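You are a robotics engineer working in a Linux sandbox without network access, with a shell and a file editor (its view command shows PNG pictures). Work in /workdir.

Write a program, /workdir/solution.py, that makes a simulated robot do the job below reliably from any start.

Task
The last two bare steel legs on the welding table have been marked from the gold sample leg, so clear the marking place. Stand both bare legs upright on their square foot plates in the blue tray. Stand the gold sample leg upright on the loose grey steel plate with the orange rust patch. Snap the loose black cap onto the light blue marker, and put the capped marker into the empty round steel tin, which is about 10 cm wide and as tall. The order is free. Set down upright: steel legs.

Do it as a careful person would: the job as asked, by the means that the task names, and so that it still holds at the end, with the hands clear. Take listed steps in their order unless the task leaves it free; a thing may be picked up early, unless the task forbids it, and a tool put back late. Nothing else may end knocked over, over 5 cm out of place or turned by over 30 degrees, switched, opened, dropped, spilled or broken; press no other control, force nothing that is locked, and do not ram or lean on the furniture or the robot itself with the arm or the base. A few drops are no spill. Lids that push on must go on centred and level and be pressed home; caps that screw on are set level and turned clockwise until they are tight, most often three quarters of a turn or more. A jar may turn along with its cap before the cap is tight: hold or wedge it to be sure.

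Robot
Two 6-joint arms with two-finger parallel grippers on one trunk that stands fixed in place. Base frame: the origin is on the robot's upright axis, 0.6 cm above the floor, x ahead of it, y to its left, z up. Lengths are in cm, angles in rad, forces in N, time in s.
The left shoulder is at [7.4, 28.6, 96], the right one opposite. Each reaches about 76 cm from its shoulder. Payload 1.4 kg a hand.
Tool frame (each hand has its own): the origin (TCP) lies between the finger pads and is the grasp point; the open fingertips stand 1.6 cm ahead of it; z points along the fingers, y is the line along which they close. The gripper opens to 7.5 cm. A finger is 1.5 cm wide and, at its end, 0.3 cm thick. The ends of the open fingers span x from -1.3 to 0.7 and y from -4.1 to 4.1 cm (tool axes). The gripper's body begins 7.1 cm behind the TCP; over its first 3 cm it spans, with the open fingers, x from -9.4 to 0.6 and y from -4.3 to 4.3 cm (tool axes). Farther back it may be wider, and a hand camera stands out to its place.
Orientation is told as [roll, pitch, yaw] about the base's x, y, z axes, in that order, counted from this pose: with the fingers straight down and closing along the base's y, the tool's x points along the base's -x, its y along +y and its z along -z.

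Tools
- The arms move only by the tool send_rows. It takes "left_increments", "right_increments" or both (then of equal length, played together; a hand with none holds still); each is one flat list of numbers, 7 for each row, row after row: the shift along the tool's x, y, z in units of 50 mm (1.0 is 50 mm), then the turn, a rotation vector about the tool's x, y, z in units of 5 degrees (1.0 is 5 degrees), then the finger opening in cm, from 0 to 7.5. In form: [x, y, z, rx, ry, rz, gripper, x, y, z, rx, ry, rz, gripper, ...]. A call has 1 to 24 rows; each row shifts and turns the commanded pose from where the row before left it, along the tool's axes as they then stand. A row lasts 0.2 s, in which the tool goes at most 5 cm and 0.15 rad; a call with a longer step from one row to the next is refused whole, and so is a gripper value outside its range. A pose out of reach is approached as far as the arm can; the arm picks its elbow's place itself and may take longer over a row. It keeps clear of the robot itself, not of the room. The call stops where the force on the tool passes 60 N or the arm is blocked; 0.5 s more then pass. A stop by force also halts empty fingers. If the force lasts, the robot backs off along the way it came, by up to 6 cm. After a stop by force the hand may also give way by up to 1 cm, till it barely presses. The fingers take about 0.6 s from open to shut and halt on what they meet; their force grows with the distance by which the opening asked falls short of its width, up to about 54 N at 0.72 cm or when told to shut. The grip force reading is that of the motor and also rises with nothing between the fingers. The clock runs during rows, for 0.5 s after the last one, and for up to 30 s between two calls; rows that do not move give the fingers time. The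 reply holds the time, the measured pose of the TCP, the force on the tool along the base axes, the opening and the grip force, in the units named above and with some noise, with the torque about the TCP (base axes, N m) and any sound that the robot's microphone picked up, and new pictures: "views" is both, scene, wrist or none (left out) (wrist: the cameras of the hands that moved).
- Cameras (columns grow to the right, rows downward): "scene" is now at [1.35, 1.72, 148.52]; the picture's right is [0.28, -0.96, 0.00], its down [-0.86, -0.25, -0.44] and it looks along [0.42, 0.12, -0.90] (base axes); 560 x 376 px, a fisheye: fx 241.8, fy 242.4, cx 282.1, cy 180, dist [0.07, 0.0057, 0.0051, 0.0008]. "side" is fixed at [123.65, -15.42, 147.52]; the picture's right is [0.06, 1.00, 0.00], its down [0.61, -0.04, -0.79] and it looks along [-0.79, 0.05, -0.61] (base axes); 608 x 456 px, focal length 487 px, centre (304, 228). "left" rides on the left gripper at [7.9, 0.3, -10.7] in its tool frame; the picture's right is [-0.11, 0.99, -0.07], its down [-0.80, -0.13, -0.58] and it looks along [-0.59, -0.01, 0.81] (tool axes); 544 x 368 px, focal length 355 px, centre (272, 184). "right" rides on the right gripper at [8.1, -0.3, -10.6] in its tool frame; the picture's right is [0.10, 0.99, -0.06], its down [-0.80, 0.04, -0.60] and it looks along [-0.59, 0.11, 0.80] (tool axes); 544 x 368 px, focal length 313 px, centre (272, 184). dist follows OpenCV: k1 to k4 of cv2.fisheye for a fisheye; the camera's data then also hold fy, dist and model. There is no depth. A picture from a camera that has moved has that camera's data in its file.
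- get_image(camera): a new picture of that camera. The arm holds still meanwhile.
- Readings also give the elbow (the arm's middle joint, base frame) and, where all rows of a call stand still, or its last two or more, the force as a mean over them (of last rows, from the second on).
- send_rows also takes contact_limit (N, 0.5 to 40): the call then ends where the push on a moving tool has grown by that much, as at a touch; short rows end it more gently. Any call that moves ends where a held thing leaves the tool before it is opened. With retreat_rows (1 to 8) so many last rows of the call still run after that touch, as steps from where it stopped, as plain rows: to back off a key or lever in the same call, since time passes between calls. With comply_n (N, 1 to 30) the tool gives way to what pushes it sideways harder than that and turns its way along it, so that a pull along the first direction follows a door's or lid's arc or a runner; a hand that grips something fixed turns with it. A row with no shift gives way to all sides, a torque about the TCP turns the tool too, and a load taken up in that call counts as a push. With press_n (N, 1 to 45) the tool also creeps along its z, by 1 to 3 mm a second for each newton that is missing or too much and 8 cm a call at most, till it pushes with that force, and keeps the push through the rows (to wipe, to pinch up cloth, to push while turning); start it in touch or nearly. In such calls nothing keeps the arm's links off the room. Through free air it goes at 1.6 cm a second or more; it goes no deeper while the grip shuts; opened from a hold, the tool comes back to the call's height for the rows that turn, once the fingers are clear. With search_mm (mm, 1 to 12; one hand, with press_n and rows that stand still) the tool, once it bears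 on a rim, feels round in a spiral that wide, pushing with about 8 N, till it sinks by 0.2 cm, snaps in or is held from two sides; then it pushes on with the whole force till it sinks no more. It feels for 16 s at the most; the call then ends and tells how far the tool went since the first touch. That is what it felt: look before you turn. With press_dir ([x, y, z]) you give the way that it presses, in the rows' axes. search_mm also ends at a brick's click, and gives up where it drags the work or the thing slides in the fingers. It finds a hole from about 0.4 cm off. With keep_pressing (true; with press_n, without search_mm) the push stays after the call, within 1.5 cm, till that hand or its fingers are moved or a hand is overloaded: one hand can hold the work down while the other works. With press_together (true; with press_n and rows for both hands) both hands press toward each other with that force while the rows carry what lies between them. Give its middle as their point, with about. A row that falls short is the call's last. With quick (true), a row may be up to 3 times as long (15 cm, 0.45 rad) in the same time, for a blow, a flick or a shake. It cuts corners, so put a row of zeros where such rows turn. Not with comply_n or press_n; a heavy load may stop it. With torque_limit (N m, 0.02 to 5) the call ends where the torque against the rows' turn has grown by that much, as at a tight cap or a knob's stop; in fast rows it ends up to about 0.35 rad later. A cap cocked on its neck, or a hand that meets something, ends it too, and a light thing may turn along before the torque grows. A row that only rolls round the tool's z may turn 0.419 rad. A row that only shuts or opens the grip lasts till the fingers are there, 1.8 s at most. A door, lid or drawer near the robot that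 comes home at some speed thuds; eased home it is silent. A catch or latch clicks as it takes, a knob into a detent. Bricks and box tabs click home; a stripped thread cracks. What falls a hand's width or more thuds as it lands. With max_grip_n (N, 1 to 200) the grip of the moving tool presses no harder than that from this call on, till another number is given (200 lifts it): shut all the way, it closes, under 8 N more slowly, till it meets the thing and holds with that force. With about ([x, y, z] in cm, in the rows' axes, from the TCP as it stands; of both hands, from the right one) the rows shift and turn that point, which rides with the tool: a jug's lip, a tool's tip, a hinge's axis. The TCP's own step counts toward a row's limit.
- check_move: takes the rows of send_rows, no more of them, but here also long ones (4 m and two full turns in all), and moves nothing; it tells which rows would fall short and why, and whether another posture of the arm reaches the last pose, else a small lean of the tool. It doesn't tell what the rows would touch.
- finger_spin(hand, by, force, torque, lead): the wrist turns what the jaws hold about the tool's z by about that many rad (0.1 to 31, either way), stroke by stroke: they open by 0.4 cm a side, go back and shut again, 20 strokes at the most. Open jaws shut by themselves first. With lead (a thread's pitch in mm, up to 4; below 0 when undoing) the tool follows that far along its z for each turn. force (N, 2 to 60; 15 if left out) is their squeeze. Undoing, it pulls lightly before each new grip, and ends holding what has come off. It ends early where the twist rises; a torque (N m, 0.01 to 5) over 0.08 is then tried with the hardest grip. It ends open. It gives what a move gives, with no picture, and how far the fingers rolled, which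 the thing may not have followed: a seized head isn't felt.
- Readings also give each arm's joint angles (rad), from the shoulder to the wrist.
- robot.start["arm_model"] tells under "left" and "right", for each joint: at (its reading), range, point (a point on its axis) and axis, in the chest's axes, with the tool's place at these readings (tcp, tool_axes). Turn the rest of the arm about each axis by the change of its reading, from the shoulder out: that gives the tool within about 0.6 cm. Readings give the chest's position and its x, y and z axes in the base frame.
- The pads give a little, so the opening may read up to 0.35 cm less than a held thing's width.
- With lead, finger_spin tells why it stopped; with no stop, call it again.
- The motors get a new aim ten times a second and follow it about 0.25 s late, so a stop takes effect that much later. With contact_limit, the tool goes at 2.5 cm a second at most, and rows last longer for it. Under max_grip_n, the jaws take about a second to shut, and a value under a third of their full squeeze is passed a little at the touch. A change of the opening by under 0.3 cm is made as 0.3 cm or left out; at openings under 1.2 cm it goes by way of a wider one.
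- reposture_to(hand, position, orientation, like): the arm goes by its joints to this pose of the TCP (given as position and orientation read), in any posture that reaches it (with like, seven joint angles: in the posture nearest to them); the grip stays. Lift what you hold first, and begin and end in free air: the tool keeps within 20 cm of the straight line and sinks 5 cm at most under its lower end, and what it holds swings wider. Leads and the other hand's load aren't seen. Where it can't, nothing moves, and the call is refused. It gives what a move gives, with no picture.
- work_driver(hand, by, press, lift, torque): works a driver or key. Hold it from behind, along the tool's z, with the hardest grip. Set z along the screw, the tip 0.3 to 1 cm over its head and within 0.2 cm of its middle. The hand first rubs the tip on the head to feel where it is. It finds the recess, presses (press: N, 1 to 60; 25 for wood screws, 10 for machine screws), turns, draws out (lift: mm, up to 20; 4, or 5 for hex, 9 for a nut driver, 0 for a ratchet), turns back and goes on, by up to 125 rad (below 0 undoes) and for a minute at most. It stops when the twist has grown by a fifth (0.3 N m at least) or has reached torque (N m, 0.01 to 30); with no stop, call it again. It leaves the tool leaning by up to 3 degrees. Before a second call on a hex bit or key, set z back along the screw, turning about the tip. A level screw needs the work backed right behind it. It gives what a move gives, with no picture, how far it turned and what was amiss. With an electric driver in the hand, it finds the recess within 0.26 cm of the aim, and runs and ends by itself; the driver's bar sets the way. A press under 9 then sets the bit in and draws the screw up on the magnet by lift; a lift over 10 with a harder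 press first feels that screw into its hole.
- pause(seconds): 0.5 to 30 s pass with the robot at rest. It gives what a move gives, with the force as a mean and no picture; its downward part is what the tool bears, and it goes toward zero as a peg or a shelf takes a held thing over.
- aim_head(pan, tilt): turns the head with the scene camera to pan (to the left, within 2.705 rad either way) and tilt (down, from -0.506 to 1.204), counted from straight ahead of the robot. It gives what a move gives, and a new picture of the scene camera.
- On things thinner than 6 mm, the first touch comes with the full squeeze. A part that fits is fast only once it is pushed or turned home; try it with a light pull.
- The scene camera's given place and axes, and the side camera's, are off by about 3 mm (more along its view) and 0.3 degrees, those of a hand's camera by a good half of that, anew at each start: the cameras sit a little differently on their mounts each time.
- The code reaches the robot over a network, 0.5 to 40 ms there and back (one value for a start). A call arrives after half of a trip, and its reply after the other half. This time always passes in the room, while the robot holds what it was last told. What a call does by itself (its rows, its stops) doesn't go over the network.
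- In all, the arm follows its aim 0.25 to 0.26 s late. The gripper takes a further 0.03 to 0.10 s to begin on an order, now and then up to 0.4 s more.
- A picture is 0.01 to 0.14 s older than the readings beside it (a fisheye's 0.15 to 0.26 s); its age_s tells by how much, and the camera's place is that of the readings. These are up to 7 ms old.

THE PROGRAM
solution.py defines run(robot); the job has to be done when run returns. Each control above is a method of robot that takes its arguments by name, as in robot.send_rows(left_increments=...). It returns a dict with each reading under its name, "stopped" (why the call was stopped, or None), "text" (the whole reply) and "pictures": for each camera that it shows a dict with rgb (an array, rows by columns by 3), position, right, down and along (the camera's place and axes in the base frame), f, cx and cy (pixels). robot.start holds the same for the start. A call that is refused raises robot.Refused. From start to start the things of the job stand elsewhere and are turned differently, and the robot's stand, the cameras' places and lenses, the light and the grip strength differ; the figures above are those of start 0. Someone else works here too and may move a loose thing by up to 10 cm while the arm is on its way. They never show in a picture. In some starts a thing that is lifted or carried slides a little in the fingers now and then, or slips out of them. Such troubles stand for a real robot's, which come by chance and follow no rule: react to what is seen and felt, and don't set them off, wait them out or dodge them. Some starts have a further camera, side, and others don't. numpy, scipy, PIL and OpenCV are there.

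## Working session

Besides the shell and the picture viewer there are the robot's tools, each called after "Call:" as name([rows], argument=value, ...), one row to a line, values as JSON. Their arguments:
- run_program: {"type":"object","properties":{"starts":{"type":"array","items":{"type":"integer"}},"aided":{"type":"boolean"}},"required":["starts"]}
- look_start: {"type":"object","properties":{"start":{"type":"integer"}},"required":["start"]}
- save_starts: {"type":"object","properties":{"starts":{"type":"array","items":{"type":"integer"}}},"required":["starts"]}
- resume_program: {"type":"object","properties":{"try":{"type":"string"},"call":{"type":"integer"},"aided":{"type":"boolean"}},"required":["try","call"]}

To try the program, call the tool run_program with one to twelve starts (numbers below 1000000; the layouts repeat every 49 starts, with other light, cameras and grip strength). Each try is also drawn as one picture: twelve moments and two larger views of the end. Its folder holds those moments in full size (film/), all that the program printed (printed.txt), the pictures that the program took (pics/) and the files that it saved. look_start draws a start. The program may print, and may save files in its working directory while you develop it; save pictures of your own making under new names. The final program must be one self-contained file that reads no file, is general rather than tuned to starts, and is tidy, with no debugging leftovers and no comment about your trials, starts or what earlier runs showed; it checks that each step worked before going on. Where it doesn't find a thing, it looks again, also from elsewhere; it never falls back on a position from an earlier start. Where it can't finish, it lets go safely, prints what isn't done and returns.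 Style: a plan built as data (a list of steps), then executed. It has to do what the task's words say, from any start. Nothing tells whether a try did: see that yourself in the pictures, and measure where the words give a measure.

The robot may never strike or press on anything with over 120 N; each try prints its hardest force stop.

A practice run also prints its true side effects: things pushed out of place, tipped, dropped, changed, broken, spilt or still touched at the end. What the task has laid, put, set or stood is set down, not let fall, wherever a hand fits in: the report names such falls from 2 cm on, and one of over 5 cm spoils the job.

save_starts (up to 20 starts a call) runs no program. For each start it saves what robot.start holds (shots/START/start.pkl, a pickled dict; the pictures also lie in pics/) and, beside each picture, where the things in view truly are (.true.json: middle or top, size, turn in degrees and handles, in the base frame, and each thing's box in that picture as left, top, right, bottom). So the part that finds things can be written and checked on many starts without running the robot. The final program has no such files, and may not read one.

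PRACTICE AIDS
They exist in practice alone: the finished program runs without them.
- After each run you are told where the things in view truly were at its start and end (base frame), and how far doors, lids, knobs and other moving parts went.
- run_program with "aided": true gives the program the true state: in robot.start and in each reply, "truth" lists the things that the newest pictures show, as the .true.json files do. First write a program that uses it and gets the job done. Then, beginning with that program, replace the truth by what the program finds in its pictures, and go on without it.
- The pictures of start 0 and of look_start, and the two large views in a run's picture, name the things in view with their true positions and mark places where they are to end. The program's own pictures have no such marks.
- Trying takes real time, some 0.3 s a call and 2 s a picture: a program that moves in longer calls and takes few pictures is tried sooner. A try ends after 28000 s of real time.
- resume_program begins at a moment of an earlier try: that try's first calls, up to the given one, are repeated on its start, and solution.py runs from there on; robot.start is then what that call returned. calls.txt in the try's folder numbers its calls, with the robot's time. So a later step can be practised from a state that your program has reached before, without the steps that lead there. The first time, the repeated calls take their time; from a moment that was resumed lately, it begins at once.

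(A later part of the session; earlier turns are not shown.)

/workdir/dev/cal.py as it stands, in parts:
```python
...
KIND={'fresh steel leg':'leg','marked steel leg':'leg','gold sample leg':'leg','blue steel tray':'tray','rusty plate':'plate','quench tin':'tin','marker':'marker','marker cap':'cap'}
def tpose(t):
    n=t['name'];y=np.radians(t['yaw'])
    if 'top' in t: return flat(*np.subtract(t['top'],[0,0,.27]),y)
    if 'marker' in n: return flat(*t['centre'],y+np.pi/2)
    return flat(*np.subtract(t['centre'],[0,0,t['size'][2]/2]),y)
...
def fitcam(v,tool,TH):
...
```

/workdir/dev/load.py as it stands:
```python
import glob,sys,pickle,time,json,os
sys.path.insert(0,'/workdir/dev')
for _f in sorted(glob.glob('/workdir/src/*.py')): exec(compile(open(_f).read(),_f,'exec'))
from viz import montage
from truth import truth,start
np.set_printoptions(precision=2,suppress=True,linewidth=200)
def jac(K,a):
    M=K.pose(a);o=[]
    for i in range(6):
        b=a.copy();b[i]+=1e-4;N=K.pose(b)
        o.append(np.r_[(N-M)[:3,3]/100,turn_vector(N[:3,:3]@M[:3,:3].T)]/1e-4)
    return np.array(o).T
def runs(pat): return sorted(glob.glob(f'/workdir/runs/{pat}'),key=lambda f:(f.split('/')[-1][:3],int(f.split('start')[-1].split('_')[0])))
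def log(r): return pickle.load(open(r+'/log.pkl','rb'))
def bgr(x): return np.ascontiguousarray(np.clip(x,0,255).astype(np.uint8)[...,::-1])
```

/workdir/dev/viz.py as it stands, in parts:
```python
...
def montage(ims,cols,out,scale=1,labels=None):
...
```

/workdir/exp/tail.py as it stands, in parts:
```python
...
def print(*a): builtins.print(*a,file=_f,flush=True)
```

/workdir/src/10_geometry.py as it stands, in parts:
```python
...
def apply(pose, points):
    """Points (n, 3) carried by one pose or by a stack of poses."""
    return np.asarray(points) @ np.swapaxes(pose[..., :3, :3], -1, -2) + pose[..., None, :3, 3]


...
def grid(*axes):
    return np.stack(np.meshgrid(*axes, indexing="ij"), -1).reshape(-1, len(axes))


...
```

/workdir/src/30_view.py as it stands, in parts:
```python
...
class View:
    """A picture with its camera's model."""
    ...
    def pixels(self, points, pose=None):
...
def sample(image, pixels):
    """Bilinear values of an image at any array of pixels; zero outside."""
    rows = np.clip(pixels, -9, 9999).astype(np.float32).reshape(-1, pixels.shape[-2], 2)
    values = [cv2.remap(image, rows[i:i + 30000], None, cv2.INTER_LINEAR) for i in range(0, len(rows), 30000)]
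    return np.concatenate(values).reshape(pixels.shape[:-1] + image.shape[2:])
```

Call:
run_program(starts=[109,125,139,141,108,110,111,112,113,114,115,116], aided=true)

```text
start 109: the program crashed; ended at 27 s after 9 calls; force stops 0; side effects: none; picture: runs/010_start109/film.png
truly, at the start (base frame, cm): fresh steel leg middle [27.2, -58.4, 80.8], turned -125.0 degrees; blue steel tray top [55.1, -50.1, 72.2], turned -136.0 degrees; marked steel leg middle [74.3, -20.7, 80.8], turned -32.0 degrees; gold sample leg middle [34.8, -83.5, 80.8], turned -127.0 degrees; rusty plate middle [13.9, -49.8, 72.2], turned 47.0 degrees; marker middle [26.1, -37.4, 72.6], turned -132.0 degrees; quench tin middle [37.6, -11.1, 76.9], turned 14.0 degrees; marker cap middle [29.3, -24.1, 72.6], turned -142.0 degrees; slotted angle iron middle [-0.8, -86.8, 73.2], turned -108.0 degrees
truly, at the end (base frame, cm): fresh steel leg middle [27.2, -58.4, 80.8], turned -125.0 degrees; blue steel tray top [55.1, -50.1, 72.2], turned -136.0 degrees; marked steel leg middle [74.3, -20.7, 80.8], turned -32.0 degrees; gold sample leg middle [34.8, -83.5, 80.8], turned -127.0 degrees; rusty plate middle [13.9, -49.8, 72.2], turned 47.0 degrees; marker middle [26.1, -37.4, 72.6], turned -132.0 degrees; quench tin middle [37.6, -11.1, 76.9], turned 14.0 degrees; marker cap middle [29.3, -24.1, 72.6], turned -142.0 degrees
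Traceback (most recent call last):
  File "solution.py", line 528, in run
    try: go(b)
         ~~^^^
  File "solution.py", line 539, in go
    for az in (-.5,-1.3): goto(b,'right',st(b,'right',az,24,99,-.45),z,views='wrist')
                          ~~~~^^^^^^^^^^^^^^^^^^^^^^^^^^^^^^^^^^^^^^^^^^^^^^^^^^^^^^^
  File "solution.py", line 510, in goto
    if P is None: raise Exception('no route')
                  ^^^^^^^^^^^^^^^^^^^^^^^^^^^
Exception: no route

start 125: the program crashed; ended at 27 s after 9 calls; force stops 0; side effects: none; picture: runs/010_start125/film.png
truly, at the start (base frame, cm): fresh steel leg middle [3.7, -67.6, 81.9], turned -66.0 degrees; blue steel tray top [26.7, -77.2, 73.2], turned -82.0 degrees; marked steel leg middle [65.6, -57.0, 81.9], turned 48.0 degrees; gold sample leg middle [4.8, -89.0, 81.9], turned -1.0 degrees; rusty plate middle [5.2, -46.6, 73.2], turned -173.0 degrees; marker middle [18.4, -50.4, 73.6], turned -158.0 degrees; quench tin middle [51.7, -32.2, 78.0], turned 61.0 degrees; marker cap middle [25.7, -42.6, 73.7], turned -176.0 degrees; blue steel tray middle [26.7, -77.2, 75.0], turned -82.0 degrees
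truly, at the end (base frame, cm): fresh steel leg middle [3.7, -67.6, 81.9], turned -66.0 degrees; blue steel tray top [26.7, -77.2, 73.2], turned -82.0 degrees; marked steel leg middle [65.6, -57.0, 81.9], turned 48.0 degrees; gold sample leg middle [4.8, -89.0, 81.9], turned -1.0 degrees; rusty plate middle [5.2, -46.6, 73.2], turned -173.0 degrees; marker middle [18.4, -50.4, 73.6], turned -158.0 degrees; quench tin middle [51.7, -32.2, 78.0], turned 61.0 degrees; marker cap middle [25.7, -42.6, 73.7], turned -176.0 degrees
Traceback (most recent call last):
  File "solution.py", line 528, in run
    try: go(b)
         ~~^^^
  File "solution.py", line 539, in go
    for az in (-.5,-1.3): goto(b,'right',st(b,'right',az,24,99,-.45),z,views='wrist')
                          ~~~~^^^^^^^^^^^^^^^^^^^^^^^^^^^^^^^^^^^^^^^^^^^^^^^^^^^^^^^
  File "solution.py", line 510, in goto
    if P is None: raise Exception('no route')
                  ^^^^^^^^^^^^^^^^^^^^^^^^^^^
Exception: no route

start 139: the program crashed; ended at 27 s after 9 calls; force stops 0; side effects: none; picture: runs/010_start139/film.png
truly, at the start (base frame, cm): fresh steel leg middle [29.6, -46.0, 80.8], turned 62.0 degrees; blue steel tray top [61.2, -45.6, 72.1], turned 45.0 degrees; marked steel leg middle [73.9, -5.0, 80.8], turned 43.0 degrees; gold sample leg middle [33.0, -60.1, 80.8], turned 135.0 degrees; rusty plate middle [18.2, -35.2, 72.1], turned 113.0 degrees; marker middle [33.9, -30.4, 72.5], turned -118.0 degrees; quench tin middle [45.7, -6.8, 76.9], turned -4.0 degrees; marker cap middle [31.7, -20.1, 72.6], turned -136.0 degrees; blue steel tray middle [61.2, -45.6, 73.9], turned 45.0 degrees
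truly, at the end (base frame, cm): fresh steel leg middle [29.6, -46.0, 80.8], turned 62.0 degrees; blue steel tray top [61.2, -45.6, 72.1], turned 45.0 degrees; marked steel leg middle [73.9, -5.0, 80.8], turned 43.0 degrees; gold sample leg middle [33.0, -60.1, 80.8], turned 135.0 degrees; rusty plate middle [18.2, -35.2, 72.1], turned 113.0 degrees; marker middle [33.9, -30.4, 72.5], turned -118.0 degrees; quench tin middle [45.7, -6.8, 76.9], turned -4.0 degrees; marker cap middle [31.7, -20.1, 72.6], turned -136.0 degrees
Traceback (most recent call last):
  File "solution.py", line 528, in run
    try: go(b)
         ~~^^^
  File "solution.py", line 539, in go
    for az in (-.5,-1.3): goto(b,'right',st(b,'right',az,24,99,-.45),z,views='wrist')
                          ~~~~^^^^^^^^^^^^^^^^^^^^^^^^^^^^^^^^^^^^^^^^^^^^^^^^^^^^^^^
  File "solution.py", line 510, in goto
    if P is None: raise Exception('no route')
                  ^^^^^^^^^^^^^^^^^^^^^^^^^^^
Exception: no route

start 141: the program crashed; ended at 27 s after 9 calls; force stops 0; side effects: none; picture: runs/010_start141/film.png
truly, at the start (base frame, cm): fresh steel leg middle [32.3, -52.2, 81.4], turned -27.0 degrees; blue steel tray top [59.7, -46.6, 72.7], turned -123.0 degrees; marked steel leg middle [68.9, 1.3, 81.4], turned 58.0 degrees; gold sample leg middle [55.0, -73.3, 81.4], turned -70.0 degrees; rusty plate middle [18.7, -34.9, 72.8], turned -31.0 degrees; marker middle [35.1, -33.4, 73.1], turned -141.0 degrees; quench tin middle [37.0, -5.5, 77.5], turned -123.0 degrees; marker cap middle [36.1, -19.6, 73.2], turned -133.0 degrees; blue steel tray middle [59.7, -46.6, 74.5], turned -123.0 degrees
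truly, at the end (base frame, cm): fresh steel leg middle [32.3, -52.2, 81.4], turned -27.0 degrees; blue steel tray top [59.7, -46.6, 72.7], turned -123.0 degrees; marked steel leg middle [68.9, 1.3, 81.4], turned 58.0 degrees; gold sample leg middle [55.0, -73.3, 81.4], turned -70.0 degrees; rusty plate middle [18.7, -34.9, 72.8], turned -31.0 degrees; marker middle [35.1, -33.4, 73.1], turned -141.0 degrees; quench tin middle [37.0, -5.5, 77.5], turned -123.0 degrees; marker cap middle [36.1, -19.6, 73.2], turned -133.0 degrees
truly, parts that move: torch trigger slides from 0 (shut) to 5 (open) mm: -0 at the start, -0 to -0 on the way, -0 at the end
Traceback (most recent call last):
  File "solution.py", line 528, in run
    try: go(b)
         ~~^^^
  File "solution.py", line 539, in go
    for az in (-.5,-1.3): goto(b,'right',st(b,'right',az,24,99,-.45),z,views='wrist')
                          ~~~~^^^^^^^^^^^^^^^^^^^^^^^^^^^^^^^^^^^^^^^^^^^^^^^^^^^^^^^
  File "solution.py", line 510, in goto
    if P is None: raise Exception('no route')
                  ^^^^^^^^^^^^^^^^^^^^^^^^^^^
Exception: no route

start 108: the program ran to its end; ended at 40 s after 11 calls; force stops 0; side effects: none; picture: runs/010_start108/film.png
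truly, at the start (base frame, cm): fresh steel leg middle [55.6, -28.4, 80.2], turned -167.0 degrees; blue steel tray top [69.1, 2.2, 71.5], turned -174.0 degrees; marked steel leg middle [51.7, 38.1, 80.2], turned 50.0 degrees; gold sample leg middle [72.2, -19.0, 80.2], turned 174.0 degrees; rusty plate middle [28.3, -22.5, 71.5], turned -52.0 degrees; marker middle [46.5, -4.6, 71.9], turned -94.0 degrees; quench tin middle [39.0, 25.9, 76.3], turned -2.0 degrees; marker cap middle [38.0, 2.9, 72.0], turned -88.0 degrees; tape scrap middle [53.2, -60.6, 71.4], its own corners [[51.4, -59.4, 71.3], [52.7, -62.7, 71.7], [55.0, -61.8, 71.7], [53.6, -58.5, 71.3]], 100% lying open
truly, at the end (base frame, cm): fresh steel leg middle [55.6, -28.4, 80.2], turned -167.0 degrees; blue steel tray top [69.1, 2.2, 71.5], turned -174.0 degrees; marked steel leg middle [51.7, 38.1, 80.2], turned 50.0 degrees; gold sample leg middle [72.2, -19.0, 80.2], turned 174.0 degrees; rusty plate middle [28.3, -22.5, 71.5], turned -52.0 degrees; marker middle [46.5, -4.6, 71.9], turned -94.0 degrees; quench tin middle [39.0, 25.9, 76.3], turned -2.0 degrees; marker cap middle [38.0, 2.9, 72.0], turned -88.0 degrees

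start 110: the program ran to its end; ended at 39 s after 11 calls; force stops 0; side effects: none; picture: runs/010_start110/film.png
truly, at the start (base frame, cm): fresh steel leg middle [50.9, -10.7, 80.8], turned 4.0 degrees; blue steel tray top [69.6, 16.7, 72.1], turned -164.0 degrees; marked steel leg middle [49.7, 55.5, 80.8], turned 54.0 degrees; gold sample leg middle [75.1, -8.5, 80.8], turned -25.0 degrees; rusty plate middle [30.6, -8.3, 72.1], turned 53.0 degrees; marker middle [41.5, 4.1, 72.5], turned -68.0 degrees; quench tin middle [38.4, 25.0, 76.9], turned -121.0 degrees; marker cap middle [34.1, 12.0, 72.6], turned -85.0 degrees; tape scrap middle [52.3, -50.7, 72.0], its own corners [[50.4, -49.6, 71.9], [51.9, -52.8, 72.3], [54.1, -51.8, 72.3], [52.6, -48.6, 71.9]], 100% lying open
truly, at the end (base frame, cm): fresh steel leg middle [50.9, -10.7, 80.8], turned 4.0 degrees; blue steel tray top [69.6, 16.7, 72.1], turned -164.0 degrees; marked steel leg middle [49.7, 55.5, 80.8], turned 54.0 degrees; gold sample leg middle [75.1, -8.5, 80.8], turned -25.0 degrees; rusty plate middle [30.6, -8.3, 72.1], turned 53.0 degrees; marker middle [41.5, 4.1, 72.5], turned -68.0 degrees; quench tin middle [38.4, 25.0, 76.9], turned -121.0 degrees; marker cap middle [34.1, 12.0, 72.6], turned -85.0 degrees

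start 111: the program ran to its end; ended at 40 s after 11 calls; force stops 0; side effects: none; picture: runs/010_start111/film.png
truly, at the start (base frame, cm): fresh steel leg middle [55.8, -27.7, 81.7], turned -138.0 degrees; blue steel tray top [66.8, 10.5, 73.1], turned -171.0 degrees; marked steel leg middle [51.0, 38.3, 81.7], turned 139.0 degrees; gold sample leg middle [73.4, -11.9, 81.7], turned 11.0 degrees; rusty plate middle [22.6, -21.4, 73.1], turned -175.0 degrees; marker middle [41.3, -2.7, 73.5], turned -92.0 degrees; quench tin middle [40.3, 11.6, 77.8], turned 159.0 degrees; marker cap middle [31.5, 6.4, 73.5], turned -87.0 degrees; tape scrap middle [47.8, -56.8, 73.0], its own corners [[46.0, -55.6, 72.9], [47.4, -58.9, 73.3], [49.6, -58.0, 73.3], [48.3, -54.7, 72.9]], 100% lying open
truly, at the end (base frame, cm): fresh steel leg middle [55.8, -27.7, 81.7], turned -138.0 degrees; blue steel tray top [66.8, 10.5, 73.1], turned -171.0 degrees; marked steel leg middle [51.0, 38.3, 81.7], turned 139.0 degrees; gold sample leg middle [73.4, -11.9, 81.7], turned 11.0 degrees; rusty plate middle [22.6, -21.4, 73.1], turned -175.0 degrees; marker middle [41.3, -2.7, 73.5], turned -92.0 degrees; quench tin middle [40.3, 11.6, 77.8], turned 159.0 degrees; marker cap middle [31.5, 6.4, 73.5], turned -87.0 degrees

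start 112: the program ran to its end; ended at 41 s after 11 calls; force stops 0; side effects: none; picture: runs/010_start112/film.png
truly, at the start (base frame, cm): fresh steel leg middle [50.3, -22.7, 81.6], turned -97.0 degrees; blue steel tray top [69.1, 4.8, 73.0], turned 155.0 degrees; marked steel leg middle [45.3, 29.8, 81.6], turned 123.0 degrees; gold sample leg middle [60.3, -40.3, 81.6], turned -167.0 degrees; rusty plate middle [21.6, -19.9, 73.0], turned 11.0 degrees; marker middle [40.6, -11.0, 73.4], turned -98.0 degrees; quench tin middle [43.5, 9.9, 77.7], turned -109.0 degrees; marker cap middle [32.8, -0.2, 73.4], turned -97.0 degrees; tape scrap middle [37.9, -65.3, 72.9], its own corners [[36.4, -63.8, 72.8], [37.1, -67.3, 73.2], [39.5, -66.7, 73.2], [38.7, -63.3, 72.8]], 100% lying open
truly, at the end (base frame, cm): fresh steel leg middle [50.3, -22.7, 81.6], turned -97.0 degrees; blue steel tray top [69.1, 4.8, 73.0], turned 155.0 degrees; marked steel leg middle [45.3, 29.8, 81.6], turned 123.0 degrees; gold sample leg middle [60.3, -40.3, 81.6], turned -167.0 degrees; rusty plate middle [21.6, -19.9, 73.0], turned 11.0 degrees; marker middle [40.6, -11.0, 73.4], turned -98.0 degrees; quench tin middle [43.5, 9.9, 77.7], turned -109.0 degrees; marker cap middle [32.8, -0.2, 73.4], turned -97.0 degrees

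start 113: the program ran to its end; ended at 40 s after 11 calls; force stops 0; side effects: none; picture: runs/010_start113/film.png
truly, at the start (base frame, cm): fresh steel leg middle [50.9, -20.6, 81.8], turned 54.0 degrees; blue steel tray top [66.1, 10.9, 73.2], turned 118.0 degrees; marked steel leg middle [41.4, 36.7, 81.8], turned -174.0 degrees; gold sample leg middle [79.9, -23.0, 81.8], turned -80.0 degrees; rusty plate middle [24.7, -21.4, 73.2], turned -89.0 degrees; marker middle [38.9, -2.7, 73.6], turned -68.0 degrees; quench tin middle [35.5, 18.3, 77.9], turned -11.0 degrees; marker cap middle [29.4, 3.4, 73.7], turned -85.0 degrees; tape scrap middle [47.3, -59.4, 73.1], its own corners [[45.5, -58.2, 73.0], [46.9, -61.5, 73.4], [49.1, -60.5, 73.4], [47.6, -57.2, 73.0]], 100% lying open
truly, at the end (base frame, cm): fresh steel leg middle [50.9, -20.6, 81.8], turned 54.0 degrees; blue steel tray top [66.1, 10.9, 73.2], turned 118.0 degrees; marked steel leg middle [41.4, 36.7, 81.8], turned -174.0 degrees; gold sample leg middle [79.9, -23.0, 81.8], turned -80.0 degrees; rusty plate middle [24.7, -21.4, 73.2], turned -89.0 degrees; marker middle [38.9, -2.7, 73.6], turned -68.0 degrees; quench tin middle [35.5, 18.3, 77.9], turned -11.0 degrees; marker cap middle [29.4, 3.4, 73.7], turned -85.0 degrees

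start 114: the program ran to its end; ended at 39 s after 11 calls; force stops 0; side effects: none; picture: runs/010_start114/film.png
truly, at the start (base frame, cm): fresh steel leg middle [55.6, -24.1, 80.0], turned -78.0 degrees; blue steel tray top [65.4, 4.2, 71.4], turned -88.0 degrees; marked steel leg middle [56.4, 28.2, 80.0], turned 174.0 degrees; gold sample leg middle [73.1, -21.9, 80.0], turned -88.0 degrees; rusty plate middle [38.2, -12.9, 71.4], turned 62.0 degrees; marker middle [45.5, 2.0, 71.8], turned -92.0 degrees; quench tin middle [42.5, 26.6, 76.1], turned -164.0 degrees; marker cap middle [35.9, 9.0, 71.9], turned -88.0 degrees; tape scrap middle [50.6, -54.6, 71.3], its own corners [[48.8, -53.4, 71.2], [50.1, -56.7, 71.6], [52.3, -55.8, 71.6], [51.0, -52.5, 71.2]], 100% lying open
truly, at the end (base frame, cm): fresh steel leg middle [55.6, -24.1, 80.0], turned -78.0 degrees; blue steel tray top [65.4, 4.2, 71.4], turned -88.0 degrees; marked steel leg middle [56.4, 28.2, 80.0], turned 174.0 degrees; gold sample leg middle [73.1, -21.9, 80.0], turned -88.0 degrees; rusty plate middle [38.2, -12.9, 71.4], turned 62.0 degrees; marker middle [45.5, 2.0, 71.8], turned -92.0 degrees; quench tin middle [42.5, 26.6, 76.1], turned -164.0 degrees; marker cap middle [35.9, 9.0, 71.9], turned -88.0 degrees

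start 115: the program ran to its end; ended at 41 s after 11 calls; force stops 0; side effects: none; picture: runs/010_start115/film.png
truly, at the start (base frame, cm): fresh steel leg middle [55.9, -38.2, 80.9], turned -100.0 degrees; blue steel tray top [69.4, -10.9, 72.2], turned -19.0 degrees; marked steel leg middle [56.2, 21.8, 80.9], turned 132.0 degrees; gold sample leg middle [71.7, -38.8, 80.9], turned -105.0 degrees; rusty plate middle [39.2, -25.3, 72.2], turned -26.0 degrees; marker middle [42.3, -11.0, 72.6], turned -99.0 degrees; quench tin middle [34.8, 19.6, 77.0], turned 86.0 degrees; marker cap middle [34.9, -3.7, 72.7], turned -92.0 degrees; tape scrap middle [45.7, -68.1, 72.1], its own corners [[44.0, -66.8, 72.0], [45.1, -70.2, 72.4], [47.4, -69.4, 72.4], [46.3, -66.1, 72.0]], 100% lying open
truly, at the end (base frame, cm): fresh steel leg middle [55.9, -38.2, 80.9], turned -100.0 degrees; blue steel tray top [69.4, -10.9, 72.2], turned -19.0 degrees; marked steel leg middle [56.2, 21.8, 80.9], turned 132.0 degrees; gold sample leg middle [71.7, -38.8, 80.9], turned -105.0 degrees; rusty plate middle [39.2, -25.3, 72.2], turned -26.0 degrees; marker middle [42.3, -11.0, 72.6], turned -99.0 degrees; quench tin middle [34.8, 19.6, 77.0], turned 86.0 degrees; marker cap middle [34.9, -3.7, 72.7], turned -92.0 degrees

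start 116: the program ran to its end; ended at 41 s after 11 calls; force stops 0; side effects: none; picture: runs/010_start116/film.png
truly, at the start (base frame, cm): fresh steel leg middle [55.7, -33.5, 80.5], turned 158.0 degrees; blue steel tray top [64.2, 3.3, 71.8], turned -162.0 degrees; marked steel leg middle [52.7, 27.3, 80.5], turned -14.0 degrees; gold sample leg middle [75.1, -27.7, 80.5], turned -157.0 degrees; rusty plate middle [29.0, -22.9, 71.8], turned 132.0 degrees; marker middle [37.7, -10.8, 72.2], turned -85.0 degrees; quench tin middle [31.6, 9.7, 76.6], turned -66.0 degrees; marker cap middle [31.3, -2.2, 72.3], turned -88.0 degrees; tape scrap middle [46.4, -65.7, 71.7], its own corners [[44.6, -64.5, 71.6], [46.0, -67.8, 72.0], [48.2, -66.9, 72.0], [46.9, -63.6, 71.6]], 100% lying open
truly, at the end (base frame, cm): fresh steel leg middle [55.7, -33.5, 80.5], turned 158.0 degrees; blue steel tray top [64.2, 3.3, 71.8], turned -162.0 degrees; marked steel leg middle [52.7, 27.3, 80.5], turned -14.0 degrees; gold sample leg middle [75.1, -27.7, 80.5], turned -157.0 degrees; rusty plate middle [29.0, -22.9, 71.8], turned 132.0 degrees; marker middle [37.7, -10.8, 72.2], turned -85.0 degrees; quench tin middle [31.6, 9.7, 76.6], turned -66.0 degrees; marker cap middle [31.3, -2.2, 72.3], turned -88.0 degrees
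truly, parts that move: drill switch turns from 0 (shut) to 90 (open) degrees: 0 at the start, 0 to 0 on the way, 0 at the end
```

```bash
cd /workdir && cat > tmp/a.py <<'E'
import sys; sys.path.insert(0,'/workdir/dev')
from cal import *
PR={'fresh steel leg':[grid((-1,1,3),(-1,1,3),[.2]),grid([-4],[-4],np.arange(5,17,2))],'blue steel tray':[grid((-8,0,8),(-6,0,6),[.3])],'rusty plate':[grid((-1,0,1),(-1,0,1),[.5]),grid((-6,6),(-4,4),[.5])],'quench tin':[grid((-2,0,2),(-2,0,2),[10])],'marker':[grid((-5.5,-5,-4,-2,0,2),[0],[0])],'marker cap':[grid((-1,0,1),[0],[0])]}
PR['marked steel leg']=PR['gold sample leg']=PR['fresh steel leg']
S={}
for r in runs('006*')+runs('010*'):
    L=log(r);s=int(r.split('start')[-1]);x=[x for n,k,x in L if n=='aim_head'][0]
    TH={t['name']:tpose(t) for t in x['truth'] if t['name'] in KIND}
    v=View(x['pictures']['scene']);C=fitcam(v,None,TH)[5]
    l=np.log(v.rgb+12);W=np.dstack([l.mean(-1),l[...,0]-l[...,1],l[...,2]-l[...,1]])
    ref=np.median(sample(W,v.pixels(grid(np.arange(25,85),np.arange(-50,50),[72.]),C)),0)
    for n,M in TH.items():
        for i,p in enumerate(PR[n]): S.setdefault((n,i),[]).append(np.median(sample(W,v.pixels(apply(M,p),C)),0)-ref)
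    S.setdefault(('ref',0),[]).append(ref)
for k,v in sorted(S.items()): print(k,*np.percentile(v,[0,10,50,90,100],axis=0).T)
# close views
o=[]
for f,box in [('runs/007_start3/pics/086_left.png',(90,170,230,270)),('runs/007_start8/pics/014_right.png',(370,50,510,150)),('runs/009_start7/pics/022_right.png',(245,120,385+15,220+10)),('runs/009_start7/pics/025_right.png',(404,10,544,110))]:
    im=cv2.imread(f)[box[1]:box[3],box[0]:box[2]];o.append(cv2.resize(im,None,fx=5,fy=5,interpolation=cv2.INTER_CUBIC))
montage(o,2,'tmp/m.jpg',.8)
E
python3 tmp/a.py
```

```text
('blue steel tray', 0) [-0.32 -0.13  0.01  0.07  0.08] [-0.2  -0.18 -0.16 -0.14 -0.14] [0.11 0.12 0.14 0.16 0.19]
('fresh steel leg', 0) [-0.91 -0.76 -0.64 -0.59 -0.13] [-0.08 -0.07 -0.05 -0.    0.02] [0.01 0.03 0.08 0.1  0.11]
('fresh steel leg', 1) [-0.93 -0.26 -0.04  0.02  0.23] [0.01 0.04 0.06 0.08 0.09] [-0.03 -0.02 -0.    0.02  0.02]
('gold sample leg', 0) [-0.22 -0.08  0.21  0.31  0.37] [-0.1  -0.01  0.06  0.08  0.09] [-0.35 -0.34 -0.3  -0.24  0.07]
('gold sample leg', 1) [-3.36 -0.02  0.13  0.23  0.28] [-0.06 -0.    0.07  0.08  0.1 ] [-0.38 -0.37 -0.32 -0.11  0.06]
('marked steel leg', 0) [-0.64 -0.36 -0.2  -0.13 -0.11] [-0.09 -0.08 -0.07 -0.07 -0.01] [0.   0.01 0.04 0.05 0.06]
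('marked steel leg', 1) [-0.73 -0.63 -0.37 -0.25 -0.17] [0.03 0.06 0.1  0.14 0.15] [-0.07 -0.07 -0.04 -0.02 -0.  ]
('marker', 0) [-0.98  0.28  0.49  0.57  0.63] [-0.16 -0.15 -0.13 -0.09 -0.03] [0.05 0.08 0.1  0.13 0.14]
('marker cap', 0) [-1.41 -1.41 -1.41 -1.41 -1.41] [-0.02 -0.02 -0.02 -0.02 -0.02] [0.09 0.09 0.09 0.09 0.09]
('quench tin', 0) [-1.56 -1.53 -1.33 -1.03 -0.76] [-0.05 -0.04 -0.03 -0.01  0.01] [0.04 0.04 0.06 0.09 0.11]
('ref', 0) [4.79 4.84 4.93 5.15 5.27] [-0.04 -0.03  0.04  0.1   0.13] [-0.19 -0.11 -0.06 -0.    0.02]
('rusty plate', 0) [-0.97 -0.88 -0.17 -0.05  0.45] [-0.04 -0.02  0.34  0.39  0.4 ] [-0.37 -0.28 -0.22  0.09  0.12]
('rusty plate', 1) [-1.12 -0.57 -0.13  0.01  0.11] [-0.06 -0.05 -0.04 -0.03 -0.01] [-0.03 -0.    0.01  0.07  0.11]
```

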